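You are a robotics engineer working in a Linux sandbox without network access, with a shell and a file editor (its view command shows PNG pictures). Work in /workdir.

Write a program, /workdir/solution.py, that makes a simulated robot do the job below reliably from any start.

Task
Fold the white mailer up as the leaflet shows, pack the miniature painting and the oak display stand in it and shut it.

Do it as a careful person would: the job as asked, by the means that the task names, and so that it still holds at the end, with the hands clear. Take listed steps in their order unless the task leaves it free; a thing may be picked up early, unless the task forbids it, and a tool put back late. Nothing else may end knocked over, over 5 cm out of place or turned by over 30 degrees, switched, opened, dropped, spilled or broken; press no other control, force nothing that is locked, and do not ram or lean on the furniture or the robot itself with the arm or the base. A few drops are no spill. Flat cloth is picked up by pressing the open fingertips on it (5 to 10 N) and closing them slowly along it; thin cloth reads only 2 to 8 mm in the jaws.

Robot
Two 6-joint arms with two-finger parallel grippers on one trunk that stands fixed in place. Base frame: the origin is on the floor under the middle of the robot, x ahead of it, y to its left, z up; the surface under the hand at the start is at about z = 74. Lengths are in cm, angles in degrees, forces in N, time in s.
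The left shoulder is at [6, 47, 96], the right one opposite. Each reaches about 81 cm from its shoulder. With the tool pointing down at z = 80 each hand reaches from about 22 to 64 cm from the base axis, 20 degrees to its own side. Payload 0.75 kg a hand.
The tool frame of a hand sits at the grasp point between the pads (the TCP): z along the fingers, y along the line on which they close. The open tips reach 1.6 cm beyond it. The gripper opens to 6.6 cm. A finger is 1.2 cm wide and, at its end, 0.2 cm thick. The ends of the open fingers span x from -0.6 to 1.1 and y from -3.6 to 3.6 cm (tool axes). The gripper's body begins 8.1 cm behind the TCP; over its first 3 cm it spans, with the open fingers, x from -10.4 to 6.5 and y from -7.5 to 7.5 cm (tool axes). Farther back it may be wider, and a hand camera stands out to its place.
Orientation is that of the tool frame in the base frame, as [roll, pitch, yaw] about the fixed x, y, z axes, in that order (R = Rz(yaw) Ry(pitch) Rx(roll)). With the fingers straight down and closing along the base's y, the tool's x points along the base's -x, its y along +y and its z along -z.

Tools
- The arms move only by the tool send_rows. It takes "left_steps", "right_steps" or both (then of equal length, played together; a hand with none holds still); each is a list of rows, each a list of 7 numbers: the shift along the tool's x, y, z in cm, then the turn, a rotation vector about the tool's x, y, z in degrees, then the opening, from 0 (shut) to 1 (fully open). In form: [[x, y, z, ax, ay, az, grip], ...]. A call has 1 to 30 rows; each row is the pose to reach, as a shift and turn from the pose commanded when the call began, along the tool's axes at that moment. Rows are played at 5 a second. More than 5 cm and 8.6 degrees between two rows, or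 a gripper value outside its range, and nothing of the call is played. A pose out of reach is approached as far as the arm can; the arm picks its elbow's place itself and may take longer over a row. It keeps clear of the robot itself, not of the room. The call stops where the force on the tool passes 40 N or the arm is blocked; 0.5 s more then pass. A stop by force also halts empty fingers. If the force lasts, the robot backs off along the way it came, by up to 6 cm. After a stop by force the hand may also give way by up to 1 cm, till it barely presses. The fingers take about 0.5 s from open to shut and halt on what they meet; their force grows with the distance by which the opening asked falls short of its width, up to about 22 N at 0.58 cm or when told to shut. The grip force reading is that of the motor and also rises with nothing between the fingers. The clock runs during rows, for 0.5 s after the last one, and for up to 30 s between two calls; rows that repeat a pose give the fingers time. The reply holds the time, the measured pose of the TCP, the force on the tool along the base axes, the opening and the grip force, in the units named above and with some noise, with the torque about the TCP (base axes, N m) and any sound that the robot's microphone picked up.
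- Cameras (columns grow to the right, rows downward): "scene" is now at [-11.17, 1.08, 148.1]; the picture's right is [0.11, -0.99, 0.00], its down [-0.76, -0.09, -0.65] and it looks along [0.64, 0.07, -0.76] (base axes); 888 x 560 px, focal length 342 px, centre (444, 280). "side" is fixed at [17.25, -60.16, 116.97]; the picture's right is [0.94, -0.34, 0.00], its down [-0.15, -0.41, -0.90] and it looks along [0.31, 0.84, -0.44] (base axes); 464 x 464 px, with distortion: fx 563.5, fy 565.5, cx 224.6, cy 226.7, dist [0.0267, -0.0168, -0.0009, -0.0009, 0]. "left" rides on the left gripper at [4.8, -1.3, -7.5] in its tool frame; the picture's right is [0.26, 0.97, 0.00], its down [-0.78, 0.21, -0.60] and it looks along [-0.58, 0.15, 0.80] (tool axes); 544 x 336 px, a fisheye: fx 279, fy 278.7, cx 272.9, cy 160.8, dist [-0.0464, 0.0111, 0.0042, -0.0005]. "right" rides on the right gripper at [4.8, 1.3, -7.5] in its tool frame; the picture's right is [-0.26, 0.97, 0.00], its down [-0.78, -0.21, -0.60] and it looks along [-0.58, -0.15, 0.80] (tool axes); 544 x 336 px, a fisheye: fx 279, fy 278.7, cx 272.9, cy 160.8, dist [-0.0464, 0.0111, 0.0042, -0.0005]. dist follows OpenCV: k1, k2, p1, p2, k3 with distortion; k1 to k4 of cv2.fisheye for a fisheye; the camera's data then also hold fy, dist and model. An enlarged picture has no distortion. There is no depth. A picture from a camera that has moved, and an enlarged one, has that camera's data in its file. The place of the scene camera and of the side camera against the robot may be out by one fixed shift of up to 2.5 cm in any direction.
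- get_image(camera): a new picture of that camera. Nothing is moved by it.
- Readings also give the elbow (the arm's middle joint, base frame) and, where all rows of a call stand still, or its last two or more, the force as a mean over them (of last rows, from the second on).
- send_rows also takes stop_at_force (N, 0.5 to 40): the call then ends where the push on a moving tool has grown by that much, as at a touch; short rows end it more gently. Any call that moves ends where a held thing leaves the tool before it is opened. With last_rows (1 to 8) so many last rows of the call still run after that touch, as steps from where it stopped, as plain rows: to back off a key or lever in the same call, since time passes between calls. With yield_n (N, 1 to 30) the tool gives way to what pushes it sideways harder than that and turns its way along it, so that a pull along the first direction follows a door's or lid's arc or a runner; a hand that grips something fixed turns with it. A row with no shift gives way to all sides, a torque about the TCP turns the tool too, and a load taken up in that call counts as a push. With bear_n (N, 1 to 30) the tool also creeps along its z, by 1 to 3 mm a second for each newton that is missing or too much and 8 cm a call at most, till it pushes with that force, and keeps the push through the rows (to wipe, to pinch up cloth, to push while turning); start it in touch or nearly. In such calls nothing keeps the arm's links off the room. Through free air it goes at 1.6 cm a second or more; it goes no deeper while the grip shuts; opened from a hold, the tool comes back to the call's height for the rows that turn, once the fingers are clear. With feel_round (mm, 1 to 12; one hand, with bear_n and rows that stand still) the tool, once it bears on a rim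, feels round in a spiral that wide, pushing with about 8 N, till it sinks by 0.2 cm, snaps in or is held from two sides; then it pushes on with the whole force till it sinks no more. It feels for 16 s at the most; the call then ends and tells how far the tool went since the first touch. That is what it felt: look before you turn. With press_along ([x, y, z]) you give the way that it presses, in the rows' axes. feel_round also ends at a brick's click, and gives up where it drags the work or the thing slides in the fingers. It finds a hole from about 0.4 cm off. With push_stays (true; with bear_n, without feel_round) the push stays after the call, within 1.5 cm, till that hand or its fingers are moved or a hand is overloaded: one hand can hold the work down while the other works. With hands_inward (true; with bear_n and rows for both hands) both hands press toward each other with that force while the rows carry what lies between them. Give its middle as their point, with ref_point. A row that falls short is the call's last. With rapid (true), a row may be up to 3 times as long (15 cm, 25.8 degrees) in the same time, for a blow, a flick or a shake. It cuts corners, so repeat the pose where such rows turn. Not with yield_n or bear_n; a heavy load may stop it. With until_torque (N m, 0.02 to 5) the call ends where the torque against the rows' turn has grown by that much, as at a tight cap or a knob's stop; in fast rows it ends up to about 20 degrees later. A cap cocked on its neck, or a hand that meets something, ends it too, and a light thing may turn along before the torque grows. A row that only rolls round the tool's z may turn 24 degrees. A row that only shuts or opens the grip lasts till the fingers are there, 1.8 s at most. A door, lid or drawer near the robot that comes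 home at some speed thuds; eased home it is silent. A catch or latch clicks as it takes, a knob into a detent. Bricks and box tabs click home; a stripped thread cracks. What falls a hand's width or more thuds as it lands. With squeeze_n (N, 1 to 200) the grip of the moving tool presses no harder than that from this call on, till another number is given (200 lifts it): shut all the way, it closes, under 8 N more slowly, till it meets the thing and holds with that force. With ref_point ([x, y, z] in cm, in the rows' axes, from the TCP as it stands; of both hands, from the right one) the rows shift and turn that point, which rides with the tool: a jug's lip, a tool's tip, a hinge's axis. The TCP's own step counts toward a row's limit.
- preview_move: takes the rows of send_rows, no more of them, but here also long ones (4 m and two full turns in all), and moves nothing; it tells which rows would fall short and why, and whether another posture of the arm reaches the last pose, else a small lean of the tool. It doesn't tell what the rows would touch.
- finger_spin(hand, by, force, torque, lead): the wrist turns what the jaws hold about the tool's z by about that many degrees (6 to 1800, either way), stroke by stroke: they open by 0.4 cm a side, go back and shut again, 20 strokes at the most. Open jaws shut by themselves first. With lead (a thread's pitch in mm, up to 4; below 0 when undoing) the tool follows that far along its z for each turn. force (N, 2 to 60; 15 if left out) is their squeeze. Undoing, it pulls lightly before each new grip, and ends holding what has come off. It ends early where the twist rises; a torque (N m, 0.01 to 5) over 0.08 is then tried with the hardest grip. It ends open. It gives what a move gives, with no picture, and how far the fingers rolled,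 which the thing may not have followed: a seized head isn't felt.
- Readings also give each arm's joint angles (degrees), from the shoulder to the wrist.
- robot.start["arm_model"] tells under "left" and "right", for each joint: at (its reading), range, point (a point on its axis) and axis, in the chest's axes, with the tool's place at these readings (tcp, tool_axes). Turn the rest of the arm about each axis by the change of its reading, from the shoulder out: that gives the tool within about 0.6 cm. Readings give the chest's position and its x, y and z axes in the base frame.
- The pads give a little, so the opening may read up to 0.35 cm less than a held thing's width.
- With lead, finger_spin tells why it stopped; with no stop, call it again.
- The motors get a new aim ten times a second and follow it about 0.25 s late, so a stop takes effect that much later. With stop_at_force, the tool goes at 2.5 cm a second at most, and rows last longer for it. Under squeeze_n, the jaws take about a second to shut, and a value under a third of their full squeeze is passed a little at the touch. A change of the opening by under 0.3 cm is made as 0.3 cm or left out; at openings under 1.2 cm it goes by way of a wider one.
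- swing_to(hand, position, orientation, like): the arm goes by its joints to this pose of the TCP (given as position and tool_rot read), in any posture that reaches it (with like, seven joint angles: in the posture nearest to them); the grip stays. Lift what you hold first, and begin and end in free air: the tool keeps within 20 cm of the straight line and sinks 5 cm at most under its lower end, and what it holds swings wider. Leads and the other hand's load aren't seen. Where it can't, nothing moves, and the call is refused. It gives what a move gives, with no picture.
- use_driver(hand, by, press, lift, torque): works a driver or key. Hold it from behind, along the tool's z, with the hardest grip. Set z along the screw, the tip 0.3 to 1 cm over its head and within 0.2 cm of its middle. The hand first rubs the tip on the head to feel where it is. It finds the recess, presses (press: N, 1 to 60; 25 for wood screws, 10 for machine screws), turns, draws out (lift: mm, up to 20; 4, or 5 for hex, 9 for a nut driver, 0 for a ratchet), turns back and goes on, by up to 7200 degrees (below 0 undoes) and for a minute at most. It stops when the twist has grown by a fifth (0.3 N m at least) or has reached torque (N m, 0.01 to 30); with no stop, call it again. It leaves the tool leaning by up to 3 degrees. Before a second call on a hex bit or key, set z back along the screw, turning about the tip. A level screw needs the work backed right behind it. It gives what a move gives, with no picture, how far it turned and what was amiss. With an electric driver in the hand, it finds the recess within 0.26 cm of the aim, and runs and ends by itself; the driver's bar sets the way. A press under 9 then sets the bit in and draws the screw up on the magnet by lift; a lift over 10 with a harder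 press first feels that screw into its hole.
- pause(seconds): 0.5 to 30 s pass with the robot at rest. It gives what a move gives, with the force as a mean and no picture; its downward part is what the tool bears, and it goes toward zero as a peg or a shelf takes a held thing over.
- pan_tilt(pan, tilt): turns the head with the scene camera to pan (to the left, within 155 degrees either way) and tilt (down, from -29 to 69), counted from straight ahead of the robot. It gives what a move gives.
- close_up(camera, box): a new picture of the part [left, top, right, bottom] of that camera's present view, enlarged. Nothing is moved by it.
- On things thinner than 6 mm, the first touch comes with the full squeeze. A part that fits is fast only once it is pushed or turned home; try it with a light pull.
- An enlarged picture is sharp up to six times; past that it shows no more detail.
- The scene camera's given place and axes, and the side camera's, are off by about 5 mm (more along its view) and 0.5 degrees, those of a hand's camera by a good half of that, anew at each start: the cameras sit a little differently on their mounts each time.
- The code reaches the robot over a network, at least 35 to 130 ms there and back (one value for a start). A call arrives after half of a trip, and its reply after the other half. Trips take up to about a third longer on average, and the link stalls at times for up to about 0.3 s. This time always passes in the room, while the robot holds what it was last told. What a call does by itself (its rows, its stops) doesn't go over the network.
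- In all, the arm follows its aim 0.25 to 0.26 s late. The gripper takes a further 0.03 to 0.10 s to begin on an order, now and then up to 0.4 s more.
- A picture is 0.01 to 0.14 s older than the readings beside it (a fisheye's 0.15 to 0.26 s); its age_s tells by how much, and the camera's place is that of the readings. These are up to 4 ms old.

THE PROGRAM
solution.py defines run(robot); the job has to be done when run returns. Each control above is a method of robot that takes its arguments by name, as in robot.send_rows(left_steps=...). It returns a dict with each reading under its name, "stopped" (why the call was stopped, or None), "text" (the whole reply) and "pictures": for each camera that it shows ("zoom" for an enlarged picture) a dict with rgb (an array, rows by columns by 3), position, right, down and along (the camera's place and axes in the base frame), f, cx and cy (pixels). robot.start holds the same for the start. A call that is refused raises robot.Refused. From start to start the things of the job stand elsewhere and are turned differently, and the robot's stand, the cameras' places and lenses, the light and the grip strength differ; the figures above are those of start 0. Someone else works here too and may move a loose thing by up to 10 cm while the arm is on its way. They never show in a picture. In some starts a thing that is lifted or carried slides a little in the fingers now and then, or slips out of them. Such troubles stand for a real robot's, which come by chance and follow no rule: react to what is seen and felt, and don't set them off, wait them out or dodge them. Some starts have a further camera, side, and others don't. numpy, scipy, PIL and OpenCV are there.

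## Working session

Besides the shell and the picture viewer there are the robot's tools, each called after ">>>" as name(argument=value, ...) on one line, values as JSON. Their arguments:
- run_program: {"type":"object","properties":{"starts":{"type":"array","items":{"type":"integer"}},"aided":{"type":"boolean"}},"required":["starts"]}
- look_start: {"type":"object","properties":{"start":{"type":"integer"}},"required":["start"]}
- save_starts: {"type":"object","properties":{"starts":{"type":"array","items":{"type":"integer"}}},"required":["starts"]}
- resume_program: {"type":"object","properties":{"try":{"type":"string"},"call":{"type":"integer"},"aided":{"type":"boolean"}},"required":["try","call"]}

Start 0 reads:
time: 0.0
left_position: [35.29, 35.66, 98.98]
left_tool_rot: [179.8, -0.6, 179.9]
left_contact_force: [0.2, -0.1, 0.1]
left_torque: [-0.02, 0.0, 0.0]
left_finger_gap: 6.6
left_gripper_force: 0.0
left_joint angles: [21.1, -6.4, 0.0, 110.9, 0.1, 76.1, 20.9]
left_elbow: [8.4, 46.1, 126.49]
right_position: [28.89, 2.43, 97.8]
right_tool_rot: [-179.3, -0.4, -179.9]
right_contact_force: [0.9, 1.3, 0.1]
right_torque: [-0.07, 0.04, 0.02]
right_finger_gap: 6.6
right_gripper_force: 0.1
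right_joint angles: [65.1, 43.7, 0.0, 38.2, 0.1, 99.0, 65.0]
right_elbow: [16.5, -24.31, 113.61]
chest position: [0.01, 0.0, 95.99]
chest axes: [[1.0, -0.0004, 0.0], [0.0004, 1.0, 0.0], [0.0, 0.0, 1.0]]
head pan, tilt: [6.5, 49.5]
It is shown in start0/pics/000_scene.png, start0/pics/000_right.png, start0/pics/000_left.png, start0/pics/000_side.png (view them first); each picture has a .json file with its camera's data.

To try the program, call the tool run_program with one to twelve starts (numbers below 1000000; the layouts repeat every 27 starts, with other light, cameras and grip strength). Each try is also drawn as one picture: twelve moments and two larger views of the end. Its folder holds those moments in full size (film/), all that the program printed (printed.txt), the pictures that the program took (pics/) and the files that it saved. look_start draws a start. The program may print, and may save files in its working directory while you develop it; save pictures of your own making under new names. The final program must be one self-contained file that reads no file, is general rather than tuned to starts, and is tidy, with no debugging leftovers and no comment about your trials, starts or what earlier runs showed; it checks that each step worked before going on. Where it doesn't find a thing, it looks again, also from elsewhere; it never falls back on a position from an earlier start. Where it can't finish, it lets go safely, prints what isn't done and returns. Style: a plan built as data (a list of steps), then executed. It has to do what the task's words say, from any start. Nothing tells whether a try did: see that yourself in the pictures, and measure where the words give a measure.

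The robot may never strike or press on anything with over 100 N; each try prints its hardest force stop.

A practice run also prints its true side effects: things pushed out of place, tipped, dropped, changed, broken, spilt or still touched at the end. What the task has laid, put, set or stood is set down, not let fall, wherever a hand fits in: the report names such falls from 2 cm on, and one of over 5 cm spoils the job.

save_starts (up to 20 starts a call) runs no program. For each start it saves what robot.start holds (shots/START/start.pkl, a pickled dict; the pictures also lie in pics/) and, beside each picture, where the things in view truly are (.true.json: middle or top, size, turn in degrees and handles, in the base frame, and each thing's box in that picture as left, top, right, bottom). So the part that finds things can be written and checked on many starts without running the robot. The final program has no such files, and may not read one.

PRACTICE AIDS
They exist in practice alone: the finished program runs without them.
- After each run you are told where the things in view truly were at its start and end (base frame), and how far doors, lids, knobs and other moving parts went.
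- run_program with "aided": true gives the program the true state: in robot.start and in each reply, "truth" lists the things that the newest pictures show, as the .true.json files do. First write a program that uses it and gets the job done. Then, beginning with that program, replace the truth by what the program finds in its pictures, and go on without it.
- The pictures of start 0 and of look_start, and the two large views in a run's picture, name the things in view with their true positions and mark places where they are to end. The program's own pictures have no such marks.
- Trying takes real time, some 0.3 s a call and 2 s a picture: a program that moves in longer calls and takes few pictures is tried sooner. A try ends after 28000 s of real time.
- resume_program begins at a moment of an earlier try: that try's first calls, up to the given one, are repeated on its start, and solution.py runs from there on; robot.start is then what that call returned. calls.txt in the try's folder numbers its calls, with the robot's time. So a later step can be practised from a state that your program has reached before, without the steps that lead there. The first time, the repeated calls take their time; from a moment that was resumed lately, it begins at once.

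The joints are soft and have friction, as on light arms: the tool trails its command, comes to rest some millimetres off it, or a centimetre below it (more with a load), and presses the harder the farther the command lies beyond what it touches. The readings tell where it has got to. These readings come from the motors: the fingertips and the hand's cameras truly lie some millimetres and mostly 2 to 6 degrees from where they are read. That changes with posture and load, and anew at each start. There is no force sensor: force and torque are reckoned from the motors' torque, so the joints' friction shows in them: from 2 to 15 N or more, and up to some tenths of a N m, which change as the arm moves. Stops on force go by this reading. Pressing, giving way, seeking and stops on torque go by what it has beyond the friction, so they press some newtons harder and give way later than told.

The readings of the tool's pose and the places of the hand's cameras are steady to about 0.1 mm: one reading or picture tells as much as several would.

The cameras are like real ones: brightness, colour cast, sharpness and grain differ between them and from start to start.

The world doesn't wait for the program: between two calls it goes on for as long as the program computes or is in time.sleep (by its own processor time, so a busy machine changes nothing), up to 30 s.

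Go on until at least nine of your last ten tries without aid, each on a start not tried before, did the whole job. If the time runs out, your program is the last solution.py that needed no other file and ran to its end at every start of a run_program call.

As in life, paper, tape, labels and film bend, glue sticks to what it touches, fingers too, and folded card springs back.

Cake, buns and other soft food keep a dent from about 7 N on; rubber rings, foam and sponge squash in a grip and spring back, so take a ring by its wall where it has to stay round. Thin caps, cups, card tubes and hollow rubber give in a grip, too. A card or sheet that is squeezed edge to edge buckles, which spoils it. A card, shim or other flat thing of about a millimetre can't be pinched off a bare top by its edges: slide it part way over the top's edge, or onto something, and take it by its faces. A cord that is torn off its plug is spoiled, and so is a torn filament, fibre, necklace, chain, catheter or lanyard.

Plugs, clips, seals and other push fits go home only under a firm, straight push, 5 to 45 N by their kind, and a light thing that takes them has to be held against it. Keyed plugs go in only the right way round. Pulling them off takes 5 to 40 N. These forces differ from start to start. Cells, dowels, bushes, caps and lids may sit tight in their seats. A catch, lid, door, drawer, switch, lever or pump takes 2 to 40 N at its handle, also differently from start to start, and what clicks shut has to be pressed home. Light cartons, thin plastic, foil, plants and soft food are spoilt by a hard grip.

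```bash
cd /workdir; ls -laR . | head -50; cat start0/pics/*.json; nproc; free -g; python3 -c "import numpy, scipy, cv2, PIL; print(numpy.__version__, scipy.__version__, cv2.__version__, PIL.__version__)"; python3 --version; pip list 2>/dev/null
```

```text
.:
total 16
drwxr-xr-x  4 agent agent 4096 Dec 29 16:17 .
drwxr-xr-x 22 root  root  4096 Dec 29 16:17 ..
drwxr-xr-x  2 agent agent 4096 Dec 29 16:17 pics
drwxr-xr-x  3 agent agent 4096 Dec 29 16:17 start0

./pics:
total 8
drwxr-xr-x 2 agent agent 4096 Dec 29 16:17 .
drwxr-xr-x 4 agent agent 4096 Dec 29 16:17 ..

./start0:
total 12
drwxr-xr-x 3 agent agent 4096 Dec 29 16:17 .
drwxr-xr-x 4 agent agent 4096 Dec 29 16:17 ..
drwxr-xr-x 2 agent agent 4096 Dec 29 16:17 pics

./start0/pics:
total 1360
drwxr-xr-x 2 agent agent   4096 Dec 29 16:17 .
drwxr-xr-x 3 agent agent   4096 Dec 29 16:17 ..
-rw-r--r-- 1 agent agent    269 Jan  1  1970 000_left.json
-rw-r--r-- 1 agent agent 233687 Jan  1  1970 000_left.png
-rw-r--r-- 1 agent agent    274 Jan  1  1970 000_right.json
-rw-r--r-- 1 agent agent 276964 Jan  1  1970 000_right.png
-rw-r--r-- 1 agent agent    194 Jan  1  1970 000_scene.json
-rw-r--r-- 1 agent agent 568366 Jan  1  1970 000_scene.png
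-rw-r--r-- 1 agent agent    275 Jan  1  1970 000_side.json
-rw-r--r-- 1 agent agent 280544 Jan  1  1970 000_side.png
{"position": [30.58, 34.34, 106.4], "right": [-0.2534, 0.9674, 0.0061], "down": [0.7823, 0.2013, 0.5895], "along": [0.569, 0.1542, -0.8078], "f": 279.0, "cx": 272.9, "cy": 160.8, "fy": 278.7, "dist": [-0.0464, 0.0111, 0.0042, -0.0005], "model": "fisheye", "age_s": 0.2}{"position": [24.12, 3.55, 105.32], "right": [0.2549, 0.9669, -0.0134], "down": [0.7797, -0.1973, 0.5944], "along": [0.5719, -0.1619, -0.8041], "f": 279.0, "cx": 272.9, "cy": 160.8, "fy": 278.7, "dist": [-0.0464, 0.0111, 0.0042, -0.0005], "model": "fisheye", "age_s": 0.239}{"position": [-11.17, 1.08, 148.1], "right": [0.112, -0.9937, 0.0], "down": [-0.7562, -0.0852, -0.6488], "along": [0.6447, 0.0726, -0.7609], "f": 342.4, "cx": 444.0, "cy": 280.0, "age_s": 0.044}{"position": [17.25, -60.16, 116.97], "right": [0.9403, -0.3404, 0.0], "down": [-0.1493, -0.4124, -0.8987], "along": [0.3059, 0.845, -0.4386], "f": 563.5, "cx": 224.6, "cy": 226.7, "fy": 565.5, "dist": [0.0267, -0.0168, -0.0009, -0.0009, 0], "model": "radial", "age_s": 0.03}2
               total        used        free      shared  buff/cache   available
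Mem:               3           0           3           0           0           3
Swap:              0           0           0
2.3.5 1.16.1 4.12.0 12.3.0
Python 3.13.15
```

View /workdir/start0/pics/000_scene.png

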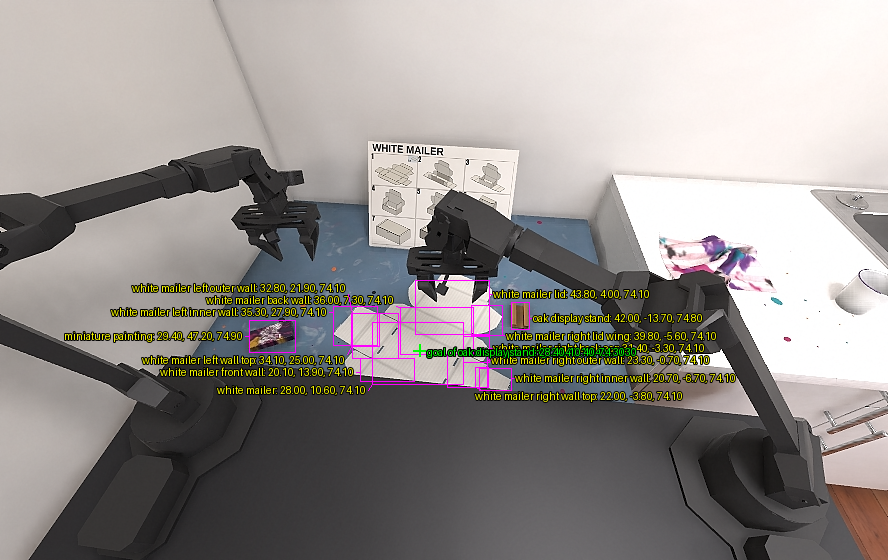

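View /workdir/start0/pics/000_right.png

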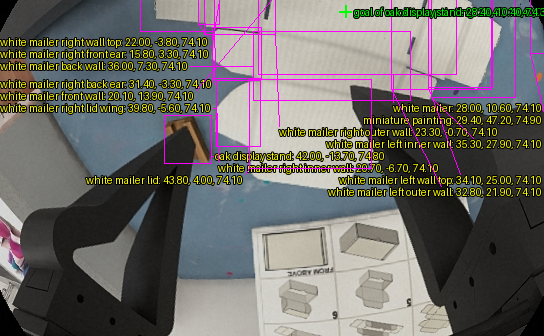

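View /workdir/start0/pics/000_left.png

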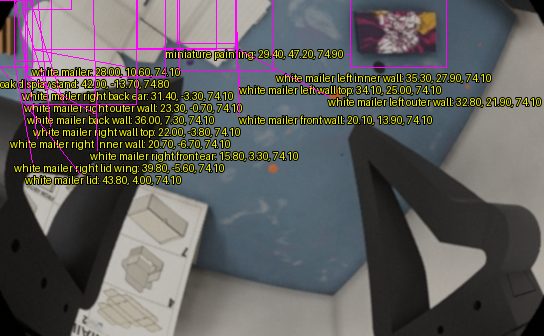

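View /workdir/start0/pics/000_side.png

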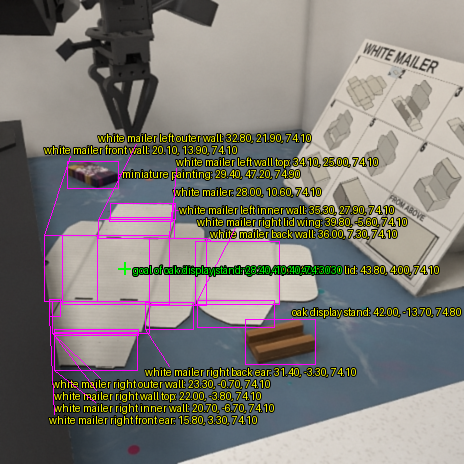

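>>> save_starts(starts=[0,1,2,3,4,5,6,7,8,9,10,11,12,13])

```text
shots/0: start.pkl, pics/000_scene.true.json, pics/000_right.true.json, pics/000_left.true.json, pics/000_side.true.json
shots/1: start.pkl, pics/000_scene.true.json, pics/000_right.true.json, pics/000_left.true.json, pics/000_side.true.json
shots/2: start.pkl, pics/000_scene.true.json, pics/000_right.true.json, pics/000_left.true.json, pics/000_side.true.json
shots/3: start.pkl, pics/000_scene.true.json, pics/000_right.true.json, pics/000_left.true.json, pics/000_side.true.json
shots/4: start.pkl, pics/000_scene.true.json, pics/000_right.true.json, pics/000_left.true.json, pics/000_side.true.json
shots/5: start.pkl, pics/000_scene.true.json, pics/000_right.true.json, pics/000_left.true.json, pics/000_side.true.json
shots/6: start.pkl, pics/000_scene.true.json, pics/000_right.true.json, pics/000_left.true.json, pics/000_side.true.json
shots/7: start.pkl, pics/000_scene.true.json, pics/000_right.true.json, pics/000_left.true.json, pics/000_side.true.json
shots/8: start.pkl, pics/000_scene.true.json, pics/000_right.true.json, pics/000_left.true.json, pics/000_side.true.json
shots/9: start.pkl, pics/000_scene.true.json, pics/000_right.true.json, pics/000_left.true.json, pics/000_side.true.json
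shots/10: start.pkl, pics/000_scene.true.json, pics/000_right.true.json, pics/000_left.true.json, pics/000_side.true.json
shots/11: start.pkl, pics/000_scene.true.json, pics/000_right.true.json, pics/000_left.true.json, pics/000_side.true.json
shots/12: start.pkl, pics/000_scene.true.json, pics/000_right.true.json, pics/000_left.true.json, pics/000_side.true.json
shots/13: start.pkl, pics/000_scene.true.json, pics/000_right.true.json, pics/000_left.true.json, pics/000_side.true.json
```

>>> save_starts(starts=[14,15,16,17,18,19,20,21,22,23,24,25,26])

```text
start 14: the simulator could not run this start; take another
shots/15: start.pkl, pics/000_scene.true.json, pics/000_right.true.json, pics/000_left.true.json, pics/000_side.true.json
shots/16: start.pkl, pics/000_scene.true.json, pics/000_right.true.json, pics/000_left.true.json, pics/000_side.true.json
shots/17: start.pkl, pics/000_scene.true.json, pics/000_right.true.json, pics/000_left.true.json, pics/000_side.true.json
shots/18: start.pkl, pics/000_scene.true.json, pics/000_right.true.json, pics/000_left.true.json, pics/000_side.true.json
shots/19: start.pkl, pics/000_scene.true.json, pics/000_right.true.json, pics/000_left.true.json, pics/000_side.true.json
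shots/20: start.pkl, pics/000_scene.true.json, pics/000_right.true.json, pics/000_left.true.json, pics/000_side.true.json
shots/21: start.pkl, pics/000_scene.true.json, pics/000_right.true.json, pics/000_left.true.json, pics/000_side.true.json
shots/22: start.pkl, pics/000_scene.true.json, pics/000_right.true.json, pics/000_left.true.json, pics/000_side.true.json
shots/23: start.pkl, pics/000_scene.true.json, pics/000_right.true.json, pics/000_left.true.json, pics/000_side.true.json
shots/24: start.pkl, pics/000_scene.true.json, pics/000_right.true.json, pics/000_left.true.json, pics/000_side.true.json
shots/25: start.pkl, pics/000_scene.true.json, pics/000_right.true.json, pics/000_left.true.json, pics/000_side.true.json
shots/26: start.pkl, pics/000_scene.true.json, pics/000_right.true.json, pics/000_left.true.json, pics/000_side.true.json
```

```bash
cd /workdir; ls -la shots/0 shots/0/pics; python3 -c "
import json
for t in json.load(open('shots/0/pics/000_scene.true.json')): print(t)
"; python3 -c "
import pickle
d=pickle.load(open('shots/0/start.pkl','rb'))
for k,v in d.items():
    if k=='pictures':
        for c,p in v.items(): print(c,{a:(b if a!='rgb' else b.shape) for a,b in p.items()})
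    else: print(k,':',v)
"
```

```text
shots/0:
total 3176
drwxr-xr-x  3 agent agent    4096 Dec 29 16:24 .
drwxr-xr-x 28 agent agent    4096 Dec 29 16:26 ..
drwxr-xr-x  2 agent agent    4096 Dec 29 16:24 pics
-rw-r--r--  1 agent agent 3239833 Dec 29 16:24 start.pkl

shots/0/pics:
total 1308
drwxr-xr-x 2 agent agent   4096 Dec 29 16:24 .
drwxr-xr-x 3 agent agent   4096 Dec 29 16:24 ..
-rw-r--r-- 1 agent agent    269 Jan  1  1970 000_left.json
-rw-r--r-- 1 agent agent 212806 Jan  1  1970 000_left.png
-rw-r--r-- 1 agent agent   3309 Jan  1  1970 000_left.true.json
-rw-r--r-- 1 agent agent    274 Jan  1  1970 000_right.json
-rw-r--r-- 1 agent agent 258382 Jan  1  1970 000_right.png
-rw-r--r-- 1 agent agent   3317 Jan  1  1970 000_right.true.json
-rw-r--r-- 1 agent agent    194 Jan  1  1970 000_scene.json
-rw-r--r-- 1 agent agent 566617 Jan  1  1970 000_scene.png
-rw-r--r-- 1 agent agent   3304 Jan  1  1970 000_scene.true.json
-rw-r--r-- 1 agent agent    275 Jan  1  1970 000_side.json
-rw-r--r-- 1 agent agent 253195 Jan  1  1970 000_side.png
-rw-r--r-- 1 agent agent   3323 Jan  1  1970 000_side.true.json
time_s
things
stopped : None
text : time: 0.0
left_position: [35.29, 35.66, 98.98]
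left_tool_rot: [179.8, -0.6, 179.9]
left_contact_force: [0.2, -0.1, 0.1]
left_torque: [-0.02, 0.0, 0.0]
left_finger_gap: 6.6
left_gripper_force: 0.0
left_joint angles: [21.1, -6.4, 0.0, 110.9, 0.1, 76.1, 20.9]
left_elbow: [8.4, 46.1, 126.49]
right_position: [28.89, 2.43, 97.8]
right_tool_rot: [-179.3, -0.4, -179.9]
right_contact_force: [0.9, 1.3, 0.1]
right_torque: [-0.07, 0.04, 0.02]
right_finger_gap: 6.6
right_gripper_force: 0.1
right_joint angles: [65.1, 43.7, 0.0, 38.2, 0.1, 99.0, 65.0]
right_elbow: [16.5, -24.31, 113.61]
chest position: [0.01, 0.0, 95.99]
chest axes: [[1.0, -0.0004, 0.0], [0.0004, 1.0, 0.0], [0.0, 0.0, 1.0]]
head pan, tilt: [6.5, 49.5]
time : 0.0
left_position : [35.29, 35.66, 98.98]
left_tool_rot : [179.8, -0.6, 179.9]
left_contact_force : [0.2, -0.1, 0.1]
left_torque : [-0.02, 0.0, 0.0]
left_finger_gap : 6.6
left_gripper_force : 0.0
left_joint angles : [21.1, -6.4, 0.0, 110.9, 0.1, 76.1, 20.9]
left_elbow : [8.4, 46.1, 126.49]
right_position : [28.89, 2.43, 97.8]
right_tool_rot : [-179.3, -0.4, -179.9]
right_contact_force : [0.9, 1.3, 0.1]
right_torque : [-0.07, 0.04, 0.02]
right_finger_gap : 6.6
right_gripper_force : 0.1
right_joint angles : [65.1, 43.7, 0.0, 38.2, 0.1, 99.0, 65.0]
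right_elbow : [16.5, -24.31, 113.61]
chest position : [0.01, 0.0, 95.99]
chest axes : [[1.0, -0.0004, 0.0], [0.0004, 1.0, 0.0], [0.0, 0.0, 1.0]]
head pan, tilt : [6.5, 49.5]
scene {'position': array([-11.17,   1.08, 148.1 ]), 'right': array([ 0.112 , -0.9937,  0.    ]), 'down': array([-0.7562, -0.0852, -0.6488]), 'along': array([ 0.6447,  0.0726, -0.7609]), 'f': 342.4, 'cx': 444.0, 'cy': 280.0, 'age_s': 0.044, 'rgb': (560, 888, 3)}
right {'position': array([ 24.12,   3.55, 105.32]), 'right': array([ 0.2549,  0.9669, -0.0134]), 'down': array([ 0.7797, -0.1973,  0.5944]), 'along': array([ 0.5719, -0.1619, -0.8041]), 'f': 279.0, 'cx': 272.9, 'cy': 160.8, 'fy': 278.7, 'dist': array([-0.0464,  0.0111,  0.0042, -0.0005]), 'model': 'fisheye', 'age_s': 0.239, 'rgb': (336, 544, 3)}
left {'position': array([ 30.58,  34.34, 106.4 ]), 'right': array([-0.2534,  0.9674,  0.0061]), 'down': array([0.7823, 0.2013, 0.5895]), 'along': array([ 0.569 ,  0.1542, -0.8078]), 'f': 279.0, 'cx': 272.9, 'cy': 160.8, 'fy': 278.7, 'dist': array([-0.0464,  0.0111,  0.0042, -0.0005]), 'model': 'fisheye', 'age_s': 0.2, 'rgb': (336, 544, 3)}
side {'position': array([ 17.25, -60.16, 116.97]), 'right': array([ 0.9403, -0.3404,  0.    ]), 'down': array([-0.1493, -0.4124, -0.8987]), 'along': array([ 0.3059,  0.845 , -0.4386]), 'f': 563.5, 'cx': 224.6, 'cy': 226.7, 'fy': 565.5, 'dist': array([ 0.0267, -0.0168, -0.0009, -0.0009,  0.    ]), 'model': 'radial', 'age_s': 0.03, 'rgb': (464, 464, 3)}
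arm_model : {'left': {'at': [21.11, -6.39, 0.0, 110.9, 0.06, 76.15, 20.94], 'range': [[-175.0, 175.0], [-104.0, 70.0], [0.0, 0.0], [2.0, 178.0], [-175.0, 175.0], [-105.0, 126.0], [-175.0, 175.0]], 'point': [[6.0, 47.0, -4.8], [6.0, 47.0, 0.0], [6.0, 47.0, 0.0], [8.41, 46.07, 30.48], [26.47, 39.1, 25.47], [35.5, 35.61, 22.96], [35.38, 35.64, 12.49]], 'axis': [[0.0, 0.0, -1.0], [0.3602, 0.9329, 0.0], [0.0, 0.0, 0.0], [0.3602, 0.9329, 0.0], [-0.9031, 0.3487, 0.2505], [0.36, 0.933, -0.0011], [0.0111, -0.0031, 0.9999]], 'slides': [False, False, False, False, False, False, False], 'tcp': [35.29, 35.67, 2.99], 'tool_axes': [[-0.9999, 0.0019, 0.0103], [0.0019, 1.0, 0.0031], [-0.0103, 0.0031, -0.9999]]}, 'right': {'at': [65.13, 43.73, 0.0, 38.15, 0.05, 98.96, 65.0], 'range': [[-175.0, 175.0], [-104.0, 70.0], [0.0, 0.0], [2.0, 178.0], [-175.0, 175.0], [-105.0, 126.0], [-175.0, 175.0]], 'point': [[6.0, -47.0, -4.8], [6.0, -47.0, 0.0], [6.0, -47.0, 0.0], [16.53, -24.28, 17.56], [24.85, -6.32, 20.39], [29.02, 2.66, 21.8], [28.94, 2.53, 11.33]], 'axis': [[0.0, 0.0, 1.0], [-0.9073, 0.4205, 0.0], [0.0, 0.0, 0.0], [-0.9073, 0.4205, 0.0], [0.4163, 0.8982, 0.1412], [-0.9074, 0.4204, 0.0009], [-0.007, -0.0129, -0.9999]], 'slides': [False, False, False, False, False, False, False], 'tcp': [28.88, 2.41, 1.83], 'tool_axes': [[-1.0, -0.0017, 0.0062], [-0.0017, 0.9999, -0.0129], [-0.0062, -0.0129, -0.9999]]}}
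```

```bash
cd /workdir; python3 -c "
import json
d=json.load(open('shots/0/pics/000_scene.true.json'))
for t in d['things']: print(t)
print()
import os
for s in range(27):
    f=f'shots/{s}/pics/000_scene.true.json'
    if not os.path.exists(f): continue
    d=json.load(open(f))
    for t in d['things']:
        if t['name'] in ('white mailer','miniature painting','oak display stand') or 'mailer' not in t['name']: print(s,{k:v for k,v in t.items() if k!='box'})
"
```

```text
{'name': 'white mailer', 'centre': [28.0, 10.6, 74.1], 'size': [18.6, 11.3, 0.3], 'yaw': -113.0, 'tilt': 0, 'foot_top_z': [74.0, 74.3], 'box': [372, 322, 463, 384]}
{'name': 'miniature painting', 'centre': [29.4, 47.2, 74.9], 'size': [10.0, 5.0, 1.8], 'yaw': 117.0, 'tilt': 0, 'foot_top_z': [74.0, 75.8], 'box': [249, 320, 295, 352]}
{'name': 'white mailer inside', 'top': [28.4, 10.4, 74.3], 'size': [14.2, 8.6], 'yaw': -113.0}
{'name': 'oak display stand', 'centre': [42.0, -13.7, 74.8], 'size': [7.0, 4.2, 1.7], 'yaw': 179.0, 'tilt': 0, 'foot_top_z': [74.0, 75.7], 'box': [511, 302, 529, 329]}
{'name': 'white mailer right back ear', 'centre': [31.4, -3.3, 74.1], 'handles': [[30.3, -4.9, 74.1]], 'moves': 'turns', 'axis': [-0.92, 0.39, 0.0], 'pivot': [32.6, -1.1, 74.1], 'now': 0.0, 'shut_open': [90.0, 0.0], 'box': [463, 336, 489, 362]}
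{'name': 'white mailer right outer wall', 'centre': [23.3, -0.7, 74.1], 'moves': 'turns', 'axis': [-0.92, 0.39, 0.0], 'pivot': [24.4, 2.0, 74.1], 'now': -0.0, 'shut_open': [90.0, 0.0], 'box': [447, 354, 487, 387]}
{'name': 'white mailer back wall', 'centre': [36.0, 7.3, 74.1], 'moves': 'turns', 'axis': [-0.39, -0.92, 0.0], 'pivot': [33.2, 8.4, 74.1], 'now': -0.0, 'shut_open': [90.0, 0.0], 'box': [400, 307, 473, 354]}
{'name': 'white mailer right wall top', 'centre': [22.0, -3.8, 74.1], 'moves': 'turns', 'axis': [-0.92, 0.39, 0.0], 'pivot': [22.1, -3.4, 74.1], 'now': 0.0, 'shut_open': [90.0, 0.0], 'box': [475, 367, 488, 387]}
{'name': 'white mailer left inner wall', 'centre': [35.3, 27.9, 74.1], 'handles': [[36.2, 29.9, 74.1]], 'moves': 'turns', 'axis': [0.92, -0.39, 0.0], 'pivot': [34.2, 25.3, 74.1], 'now': 0.0, 'shut_open': [90.0, 0.0], 'box': [333, 306, 377, 345]}
{'name': 'white mailer right inner wall', 'centre': [20.7, -6.7, 74.1], 'handles': [[19.9, -8.7, 74.1]], 'moves': 'turns', 'axis': [-0.92, 0.39, 0.0], 'pivot': [21.9, -4.1, 74.1], 'now': 0.0, 'shut_open': [90.0, 0.0], 'box': [479, 368, 511, 390]}
{'name': 'white mailer right front ear', 'centre': [15.8, 3.3, 74.1], 'handles': [[15.4, 1.3, 74.1]], 'moves': 'turns', 'axis': [-0.92, 0.39, 0.0], 'pivot': [16.6, 5.7, 74.1], 'now': -0.0, 'shut_open': [90.0, 0.0]}
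{'name': 'white mailer right lid wing', 'centre': [39.8, -5.6, 74.1], 'handles': [[40.1, -7.9, 74.1]], 'moves': 'turns', 'axis': [-0.92, 0.39, 0.0], 'pivot': [40.4, -3.5, 74.1], 'now': 0.0, 'shut_open': [90.0, 0.0], 'box': [471, 305, 502, 335]}
{'name': 'white mailer left wall top', 'centre': [34.1, 25.0, 74.1], 'moves': 'turns', 'axis': [0.92, -0.39, 0.0], 'pivot': [33.9, 24.6, 74.1], 'now': 0.0, 'shut_open': [90.0, 0.0], 'box': [351, 313, 379, 346]}
{'name': 'white mailer front wall', 'centre': [20.1, 13.9, 74.1], 'moves': 'turns', 'axis': [0.39, 0.92, 0.0], 'pivot': [22.8, 12.8, 74.1], 'now': 0.0, 'shut_open': [90.0, 0.0], 'box': [360, 358, 414, 381]}
{'name': 'white mailer lid', 'centre': [43.8, 4.0, 74.1], 'moves': 'turns', 'axis': [-0.39, -0.92, 0.0], 'pivot': [38.7, 6.1, 74.1], 'now': -0.0, 'shut_open': [90.0, 0.0], 'box': [415, 280, 489, 334]}
{'name': 'white mailer left outer wall', 'centre': [32.8, 21.9, 74.1], 'moves': 'turns', 'axis': [0.92, -0.39, 0.0], 'pivot': [31.7, 19.2, 74.1], 'now': -0.0, 'shut_open': [90.0, 0.0], 'box': [352, 313, 398, 358]}

0 {'name': 'white mailer', 'centre': [28.0, 10.6, 74.1], 'size': [18.6, 11.3, 0.3], 'yaw': -113.0, 'tilt': 0, 'foot_top_z': [74.0, 74.3]}
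0 {'name': 'miniature painting', 'centre': [29.4, 47.2, 74.9], 'size': [10.0, 5.0, 1.8], 'yaw': 117.0, 'tilt': 0, 'foot_top_z': [74.0, 75.8]}
0 {'name': 'oak display stand', 'centre': [42.0, -13.7, 74.8], 'size': [7.0, 4.2, 1.7], 'yaw': 179.0, 'tilt': 0, 'foot_top_z': [74.0, 75.7]}
1 {'name': 'white mailer', 'centre': [36.4, 16.6, 74.1], 'size': [18.6, 11.3, 0.3], 'yaw': -71.0, 'tilt': 0, 'foot_top_z': [74.0, 74.3]}
1 {'name': 'miniature painting', 'centre': [42.9, 48.8, 74.9], 'size': [10.0, 5.0, 1.8], 'yaw': -47.0, 'tilt': 0, 'foot_top_z': [74.0, 75.8]}
1 {'name': 'oak display stand', 'centre': [43.7, -16.2, 74.8], 'size': [7.0, 4.2, 1.7], 'yaw': 94.0, 'tilt': 0, 'foot_top_z': [74.0, 75.7]}
2 {'name': 'white mailer', 'centre': [30.1, 17.0, 74.1], 'size': [18.6, 11.3, 0.3], 'yaw': -62.0, 'tilt': 0, 'foot_top_z': [74.0, 74.3]}
2 {'name': 'miniature painting', 'centre': [43.4, 48.2, 74.9], 'size': [10.0, 5.0, 1.8], 'yaw': 16.0, 'tilt': 0, 'foot_top_z': [74.0, 75.8]}
2 {'name': 'oak display stand', 'centre': [33.1, -24.4, 74.8], 'size': [7.0, 4.2, 1.7], 'yaw': 71.0, 'tilt': 0, 'foot_top_z': [74.0, 75.7]}
3 {'name': 'white mailer', 'centre': [38.6, 10.6, 74.1], 'size': [18.6, 11.3, 0.3], 'yaw': -77.0, 'tilt': 0, 'foot_top_z': [74.0, 74.3]}
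3 {'name': 'miniature painting', 'centre': [37.7, 41.0, 74.9], 'size': [10.0, 5.0, 1.8], 'yaw': -121.0, 'tilt': 0, 'foot_top_z': [74.0, 75.8]}
3 {'name': 'oak display stand', 'centre': [60.1, -10.6, 74.8], 'size': [7.0, 4.2, 1.7], 'yaw': 86.0, 'tilt': 0, 'foot_top_z': [74.0, 75.7]}
3 {'name': 'grey paint cup', 'centre': [45.0, -73.0, 94.6], 'size': [7.3, 7.1, 7.1], 'yaw': 180.0, 'tilt': 0, 'foot_top_z': [91.0, 98.1]}
3 {'name': 'paint rag', 'centre': [53.6, -49.8, 92.3], 'corners': [[46.8, -59.9, 91.1], [61.8, -52.0, 93.1], [64.3, -41.1, 91.3], [40.6, -44.0, 91.6]], 'top_z': 95.7, 'own_corners': [[53.4, -51.4, 91.4], [46.8, -59.9, 91.1], [40.6, -44.0, 91.6], [64.3, -41.1, 91.3]], 'lies_open': 0.49}
4 {'name': 'white mailer', 'centre': [36.2, 12.9, 74.1], 'size': [18.6, 11.3, 0.3], 'yaw': -126.0, 'tilt': 0, 'foot_top_z': [74.0, 74.3]}
4 {'name': 'miniature painting', 'centre': [35.5, 42.6, 74.9], 'size': [10.0, 5.0, 1.8], 'yaw': -35.0, 'tilt': 0, 'foot_top_z': [74.0, 75.8]}
4 {'name': 'oak display stand', 'centre': [43.8, -13.6, 74.8], 'size': [7.0, 4.2, 1.7], 'yaw': -30.0, 'tilt': 0, 'foot_top_z': [74.0, 75.7]}
5 {'name': 'white mailer', 'centre': [32.6, 15.1, 74.1], 'size': [18.6, 11.3, 0.3], 'yaw': -57.0, 'tilt': 0, 'foot_top_z': [74.0, 74.3]}
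5 {'name': 'miniature painting', 'centre': [25.9, 46.7, 74.9], 'size': [10.0, 5.0, 1.8], 'yaw': 76.0, 'tilt': 0, 'foot_top_z': [74.0, 75.8]}
5 {'name': 'oak display stand', 'centre': [40.2, -23.5, 74.8], 'size': [7.0, 4.2, 1.7], 'yaw': 154.0, 'tilt': 0, 'foot_top_z': [74.0, 75.7]}
6 {'name': 'white mailer', 'centre': [36.6, 13.0, 74.1], 'size': [18.6, 11.3, 0.3], 'yaw': -93.0, 'tilt': 0, 'foot_top_z': [74.0, 74.3]}
6 {'name': 'miniature painting', 'centre': [33.1, 50.5, 74.9], 'size': [10.0, 5.0, 1.8], 'yaw': 147.0, 'tilt': 0, 'foot_top_z': [74.0, 75.8]}
6 {'name': 'oak display stand', 'centre': [32.6, -23.0, 74.8], 'size': [7.0, 4.2, 1.7], 'yaw': -67.0, 'tilt': 0, 'foot_top_z': [74.0, 75.7]}
7 {'name': 'white mailer', 'centre': [30.6, 14.0, 74.1], 'size': [18.6, 11.3, 0.3], 'yaw': -124.0, 'tilt': 0, 'foot_top_z': [74.0, 74.3]}
7 {'name': 'miniature painting', 'centre': [28.4, 43.5, 74.9], 'size': [10.0, 5.0, 1.8], 'yaw': 88.0, 'tilt': 0, 'foot_top_z': [74.0, 75.8]}
7 {'name': 'oak display stand', 'centre': [35.8, -17.9, 74.8], 'size': [7.0, 4.2, 1.7], 'yaw': 41.0, 'tilt': 0, 'foot_top_z': [74.0, 75.7]}
8 {'name': 'white mailer', 'centre': [32.1, 16.1, 74.1], 'size': [18.6, 11.3, 0.3], 'yaw': -125.0, 'tilt': 0, 'foot_top_z': [74.0, 74.3]}
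8 {'name': 'miniature painting', 'centre': [40.9, 42.3, 74.9], 'size': [10.0, 5.0, 1.8], 'yaw': -36.0, 'tilt': 0, 'foot_top_z': [74.0, 75.8]}
8 {'name': 'oak display stand', 'centre': [49.2, -16.5, 74.8], 'size': [7.0, 4.2, 1.7], 'yaw': -32.0, 'tilt': 0, 'foot_top_z': [74.0, 75.7]}
9 {'name': 'white mailer', 'centre': [32.0, 18.6, 74.1], 'size': [18.6, 11.3, 0.3], 'yaw': -113.0, 'tilt': 0, 'foot_top_z': [74.0, 74.3]}
9 {'name': 'miniature painting', 'centre': [31.8, 50.0, 74.9], 'size': [10.0, 5.0, 1.8], 'yaw': 41.0, 'tilt': 0, 'foot_top_z': [74.0, 75.8]}
9 {'name': 'oak display stand', 'centre': [44.6, -12.9, 74.8], 'size': [7.0, 4.2, 1.7], 'yaw': 137.0, 'tilt': 0, 'foot_top_z': [74.0, 75.7]}
10 {'name': 'white mailer', 'centre': [30.6, 15.4, 74.1], 'size': [18.6, 11.3, 0.3], 'yaw': -78.0, 'tilt': 0, 'foot_top_z': [74.0, 74.3]}
10 {'name': 'miniature painting', 'centre': [52.3, 40.7, 74.9], 'size': [10.0, 5.0, 1.8], 'yaw': 147.0, 'tilt': 0, 'foot_top_z': [74.0, 75.8]}
10 {'name': 'oak display stand', 'centre': [42.1, -11.6, 74.8], 'size': [7.0, 4.2, 1.7], 'yaw': -146.0, 'tilt': 0, 'foot_top_z': [74.0, 75.7]}
11 {'name': 'white mailer', 'centre': [34.4, 13.0, 74.1], 'size': [18.6, 11.3, 0.3], 'yaw': -123.0, 'tilt': 0, 'foot_top_z': [74.0, 74.3]}
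11 {'name': 'miniature painting', 'centre': [30.2, 42.0, 74.9], 'size': [10.0, 5.0, 1.8], 'yaw': -149.0, 'tilt': 0, 'foot_top_z': [74.0, 75.8]}
11 {'name': 'oak display stand', 'centre': [39.5, -19.4, 74.8], 'size': [7.0, 4.2, 1.7], 'yaw': -147.0, 'tilt': 0, 'foot_top_z': [74.0, 75.7]}
12 {'name': 'white mailer', 'centre': [30.0, 8.8, 74.1], 'size': [18.6, 11.3, 0.3], 'yaw': -118.0, 'tilt': 0, 'foot_top_z': [74.0, 74.3]}
12 {'name': 'miniature painting', 'centre': [54.8, 36.6, 74.9], 'size': [10.0, 5.0, 1.8], 'yaw': -46.0, 'tilt': 0, 'foot_top_z': [74.0, 75.8]}
12 {'name': 'oak display stand', 'centre': [26.8, -19.8, 74.8], 'size': [7.0, 4.2, 1.7], 'yaw': -9.0, 'tilt': 0, 'foot_top_z': [74.0, 75.7]}
13 {'name': 'white mailer', 'centre': [30.0, 16.8, 74.1], 'size': [18.6, 11.3, 0.3], 'yaw': -113.0, 'tilt': 0, 'foot_top_z': [74.0, 74.3]}
13 {'name': 'miniature painting', 'centre': [43.8, 50.1, 74.9], 'size': [10.0, 5.0, 1.8], 'yaw': -126.0, 'tilt': 0, 'foot_top_z': [74.0, 75.8]}
13 {'name': 'oak display stand', 'centre': [30.2, -13.3, 74.8], 'size': [7.0, 4.2, 1.7], 'yaw': -117.0, 'tilt': 0, 'foot_top_z': [74.0, 75.7]}
15 {'name': 'white mailer', 'centre': [30.6, 12.6, 74.1], 'size': [18.6, 11.3, 0.3], 'yaw': -104.0, 'tilt': 0, 'foot_top_z': [74.0, 74.3]}
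15 {'name': 'miniature painting', 'centre': [35.2, 47.1, 74.9], 'size': [10.0, 5.0, 1.8], 'yaw': 132.0, 'tilt': 0, 'foot_top_z': [74.0, 75.8]}
15 {'name': 'oak display stand', 'centre': [38.4, -13.4, 74.8], 'size': [7.0, 4.2, 1.7], 'yaw': -101.0, 'tilt': 0, 'foot_top_z': [74.0, 75.7]}
16 {'name': 'white mailer', 'centre': [34.3, 12.6, 74.1], 'size': [18.6, 11.3, 0.3], 'yaw': -111.0, 'tilt': 0, 'foot_top_z': [74.0, 74.3]}
16 {'name': 'miniature painting', 'centre': [27.1, 37.5, 74.9], 'size': [10.0, 5.0, 1.8], 'yaw': -57.0, 'tilt': 0, 'foot_top_z': [74.0, 75.8]}
16 {'name': 'oak display stand', 'centre': [39.7, -15.2, 74.8], 'size': [7.0, 4.2, 1.7], 'yaw': -173.0, 'tilt': 0, 'foot_top_z': [74.0, 75.7]}
17 {'name': 'white mailer', 'centre': [29.1, 8.7, 74.1], 'size': [18.6, 11.3, 0.3], 'yaw': -112.0, 'tilt': 0, 'foot_top_z': [74.0, 74.3]}
17 {'name': 'miniature painting', 'centre': [42.1, 37.2, 74.9], 'size': [10.0, 5.0, 1.8], 'yaw': -59.0, 'tilt': 0, 'foot_top_z': [74.0, 75.8]}
17 {'name': 'oak display stand', 'centre': [38.9, -20.9, 74.8], 'size': [7.0, 4.2, 1.7], 'yaw': -100.0, 'tilt': 0, 'foot_top_z': [74.0, 75.7]}
18 {'name': 'white mailer', 'centre': [28.9, 15.0, 74.1], 'size': [18.6, 11.3, 0.3], 'yaw': -122.0, 'tilt': 0, 'foot_top_z': [74.0, 74.3]}
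18 {'name': 'miniature painting', 'centre': [32.8, 42.5, 74.9], 'size': [10.0, 5.0, 1.8], 'yaw': 77.0, 'tilt': 0, 'foot_top_z': [74.0, 75.8]}
18 {'name': 'oak display stand', 'centre': [41.1, -13.0, 74.8], 'size': [7.0, 4.2, 1.7], 'yaw': 19.0, 'tilt': 0, 'foot_top_z': [74.0, 75.7]}
19 {'name': 'white mailer', 'centre': [32.3, 6.8, 74.1], 'size': [18.6, 11.3, 0.3], 'yaw': -110.0, 'tilt': 0, 'foot_top_z': [74.0, 74.3]}
19 {'name': 'miniature painting', 'centre': [52.6, 30.0, 74.9], 'size': [10.0, 5.0, 1.8], 'yaw': 148.0, 'tilt': 0, 'foot_top_z': [74.0, 75.8]}
19 {'name': 'oak display stand', 'centre': [33.9, -21.3, 74.8], 'size': [7.0, 4.2, 1.7], 'yaw': -28.0, 'tilt': 0, 'foot_top_z': [74.0, 75.7]}
20 {'name': 'white mailer', 'centre': [34.6, 16.7, 74.1], 'size': [18.6, 11.3, 0.3], 'yaw': -109.0, 'tilt': 0, 'foot_top_z': [74.0, 74.3]}
20 {'name': 'miniature painting', 'centre': [42.9, 51.7, 74.9], 'size': [10.0, 5.0, 1.8], 'yaw': -26.0, 'tilt': 0, 'foot_top_z': [74.0, 75.8]}
20 {'name': 'oak display stand', 'centre': [33.7, -27.3, 74.8], 'size': [7.0, 4.2, 1.7], 'yaw': 5.0, 'tilt': 0, 'foot_top_z': [74.0, 75.7]}
21 {'name': 'white mailer', 'centre': [31.5, 5.0, 74.1], 'size': [18.6, 11.3, 0.3], 'yaw': -116.0, 'tilt': 0, 'foot_top_z': [74.0, 74.3]}
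21 {'name': 'miniature painting', 'centre': [27.5, 32.6, 74.9], 'size': [10.0, 5.0, 1.8], 'yaw': 97.0, 'tilt': 0, 'foot_top_z': [74.0, 75.8]}
21 {'name': 'oak display stand', 'centre': [45.0, -23.4, 74.8], 'size': [7.0, 4.2, 1.7], 'yaw': -98.0, 'tilt': 0, 'foot_top_z': [74.0, 75.7]}
22 {'name': 'white mailer', 'centre': [32.5, 12.2, 74.1], 'size': [18.6, 11.3, 0.3], 'yaw': -95.0, 'tilt': 0, 'foot_top_z': [74.0, 74.3]}
22 {'name': 'miniature painting', 'centre': [48.7, 51.2, 74.9], 'size': [10.0, 5.0, 1.8], 'yaw': -148.0, 'tilt': 0, 'foot_top_z': [74.0, 75.8]}
22 {'name': 'oak display stand', 'centre': [41.1, -14.8, 74.8], 'size': [7.0, 4.2, 1.7], 'yaw': -143.0, 'tilt': 0, 'foot_top_z': [74.0, 75.7]}
23 {'name': 'white mailer', 'centre': [29.7, 11.9, 74.1], 'size': [18.6, 11.3, 0.3], 'yaw': -56.0, 'tilt': 0, 'foot_top_z': [74.0, 74.3]}
23 {'name': 'miniature painting', 'centre': [37.8, 42.6, 74.9], 'size': [10.0, 5.0, 1.8], 'yaw': -68.0, 'tilt': 0, 'foot_top_z': [74.0, 75.8]}
23 {'name': 'oak display stand', 'centre': [28.2, -10.3, 74.8], 'size': [7.0, 4.2, 1.7], 'yaw': -159.0, 'tilt': 0, 'foot_top_z': [74.0, 75.7]}
24 {'name': 'white mailer', 'centre': [33.0, 16.0, 74.1], 'size': [18.6, 11.3, 0.3], 'yaw': -119.0, 'tilt': 0, 'foot_top_z': [74.0, 74.3]}
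24 {'name': 'miniature painting', 'centre': [39.3, 50.3, 74.9], 'size': [10.0, 5.0, 1.8], 'yaw': 8.0, 'tilt': 0, 'foot_top_z': [74.0, 75.8]}
24 {'name': 'oak display stand', 'centre': [35.1, -12.1, 74.8], 'size': [7.0, 4.2, 1.7], 'yaw': 159.0, 'tilt': 0, 'foot_top_z': [74.0, 75.7]}
25 {'name': 'white mailer', 'centre': [37.2, 8.6, 74.1], 'size': [18.6, 11.3, 0.3], 'yaw': -58.0, 'tilt': 0, 'foot_top_z': [74.0, 74.3]}
25 {'name': 'miniature painting', 'centre': [35.9, 40.5, 74.9], 'size': [10.0, 5.0, 1.8], 'yaw': -13.0, 'tilt': 0, 'foot_top_z': [74.0, 75.8]}
25 {'name': 'oak display stand', 'centre': [31.2, -18.0, 74.8], 'size': [7.0, 4.2, 1.7], 'yaw': 99.0, 'tilt': 0, 'foot_top_z': [74.0, 75.7]}
26 {'name': 'white mailer', 'centre': [32.1, 15.6, 74.1], 'size': [18.6, 11.3, 0.3], 'yaw': -105.0, 'tilt': 0, 'foot_top_z': [74.0, 74.3]}
26 {'name': 'miniature painting', 'centre': [34.7, 47.0, 74.9], 'size': [10.0, 5.0, 1.8], 'yaw': -89.0, 'tilt': 0, 'foot_top_z': [74.0, 75.8]}
26 {'name': 'oak display stand', 'centre': [47.3, -10.4, 74.8], 'size': [7.0, 4.2, 1.7], 'yaw': -176.0, 'tilt': 0, 'foot_top_z': [74.0, 75.7]}
```

View /workdir/shots/0/pics/000_scene.png

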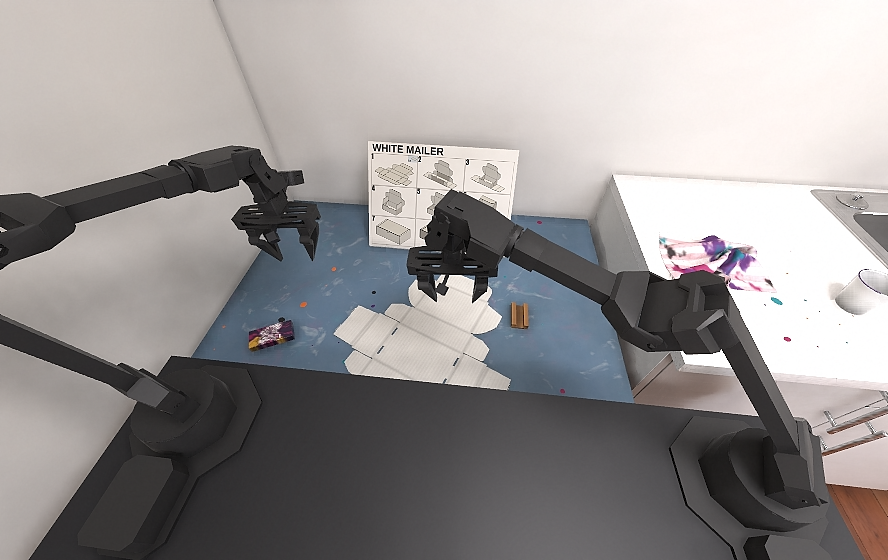

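```bash
cd /workdir; mkdir -p tmp; cat > tmp/mont.py <<'E'
import cv2, numpy as np, os, sys
ims=[]
for s in range(27):
    f=f'shots/{s}/pics/000_scene.png'
    if not os.path.exists(f): continue
    im=cv2.imread(f)[100:440,200:680].copy()
    cv2.putText(im,str(s),(5,25),0,0.9,(0,0,255),2)
    ims.append(im)
for k in range(0,len(ims),12):
    g=ims[k:k+12]
    while len(g)%4: g.append(np.zeros_like(ims[0]))
    cv2.imwrite(f'tmp/m{k//12}.png',np.vstack([np.hstack(g[i:i+4]) for i in range(0,len(g),4)]))
E
python3 tmp/mont.py
```

```text
(no output)
```

View /workdir/tmp/m0.png

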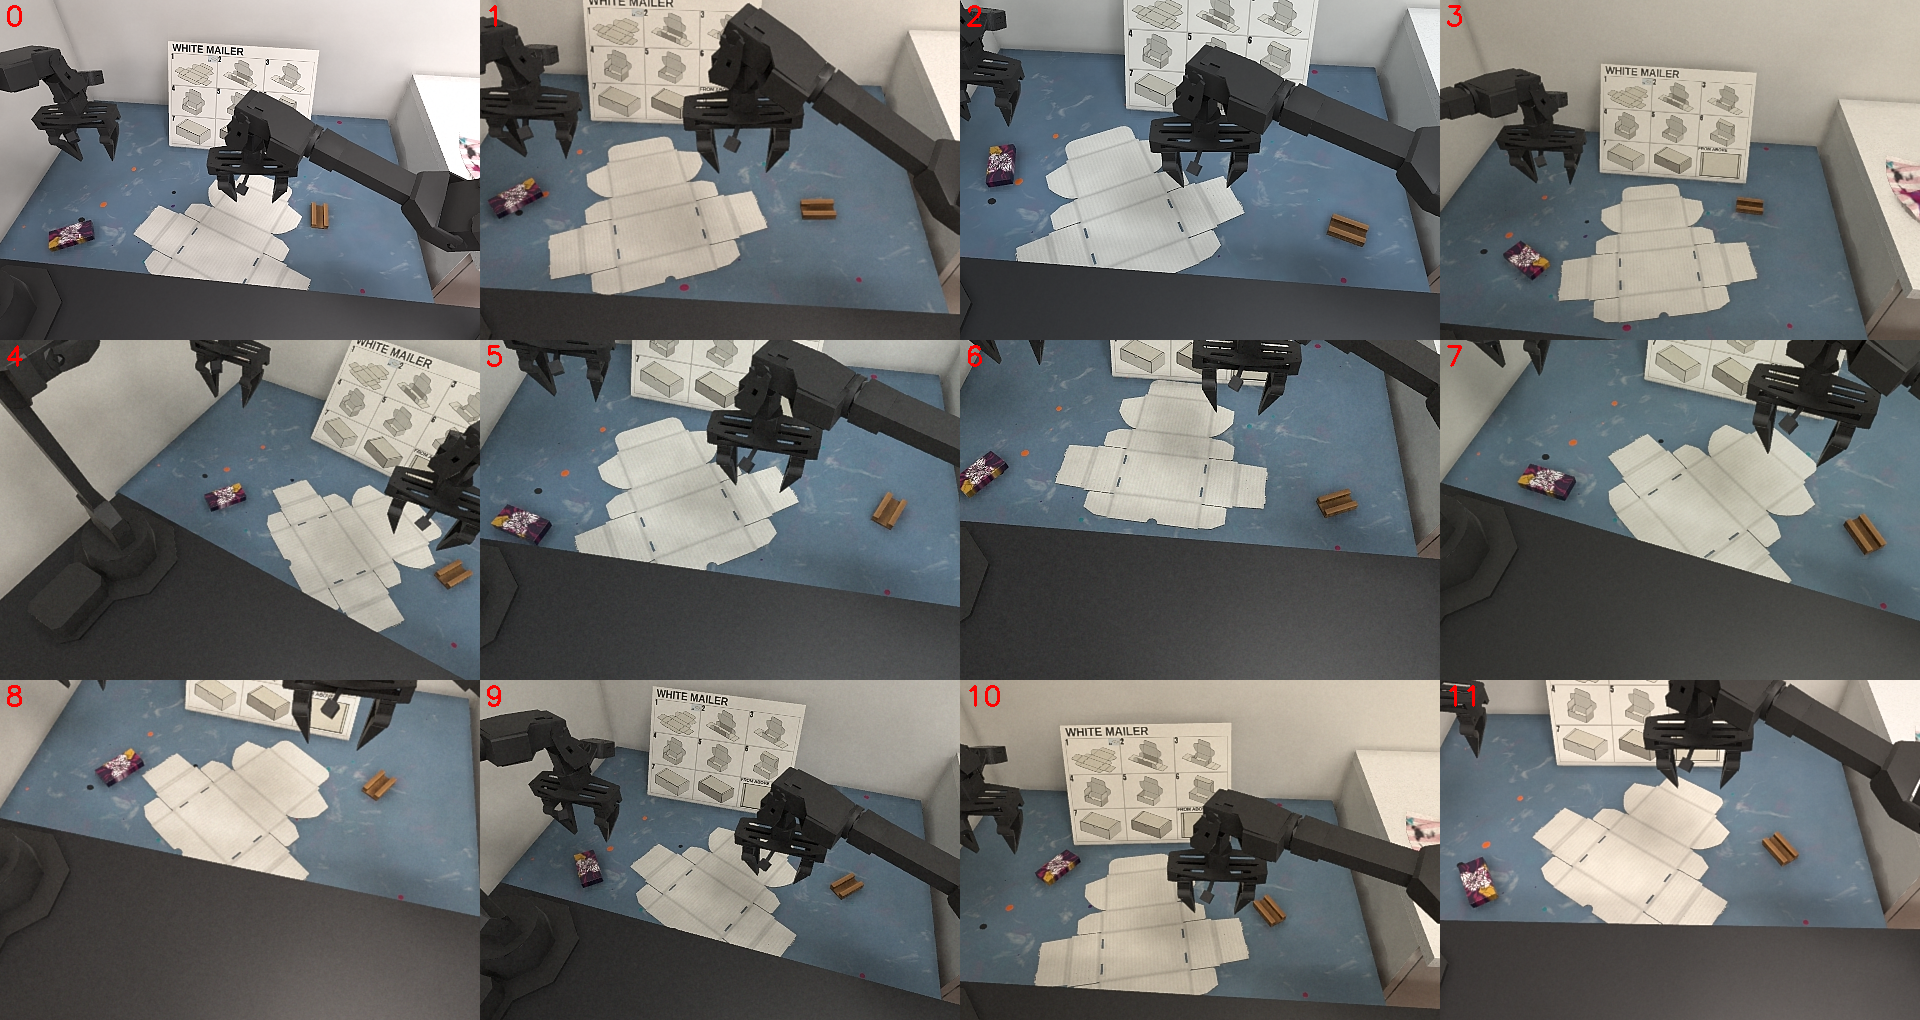

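```bash
cd /workdir; cat > solution.py <<'E'
import numpy as np, pickle, cv2
from scipy.spatial.transform import Rotation as Rot

def run(robot):
    s = robot.start
    # tool x = -base x, y = +y, z = -z
    rows_r = [[0.0*k, -3.5*k, -1.0*k, 0, 0, 0, 1] for k in range(1, 11)]
    rows_l = [[0.0*k, 1.5*k, -1.0*k, 0, 0, 0, 1] for k in range(1, 11)]
    r = robot.send_rows(left_steps=rows_l, right_steps=rows_r)
    print(r['text']); print(r['pictures'].keys())
    r = robot.get_image(camera='scene'); print(r['text'])
    im = r['pictures']['scene']['rgb']; print(im.shape)
    import json
    for box in ([360,55,540,205],):
        pass
    p = r['pictures']['scene']
    def proj(X):
        d = np.array(X)-p['position']
        return p['cx']+p['f']*d@p['right']/(d@p['along']), p['cy']+p['f']*d@p['down']/(d@p['along'])
    print(r.keys())
    for t in r.get('truth', []): print(t)
    for box in ([395,155,565,290],[400,170,480,225],[440,170,520,225],[480,170,560,225],[400,205,480,255],[440,205,520,255],[480,205,560,255],[400,235,480,285],[440,235,520,285],[480,235,560,285],[340,270,580,430],[350,340,470,430],[450,330,570,420],[390,275,520,360]):
        r = robot.close_up(camera='scene', box=box)
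        print(box, {k:(v if k!='rgb' else v.shape) for k,v in r['pictures']['zoom'].items()})
    print(r['text'])
E
```

```text
(no output)
```

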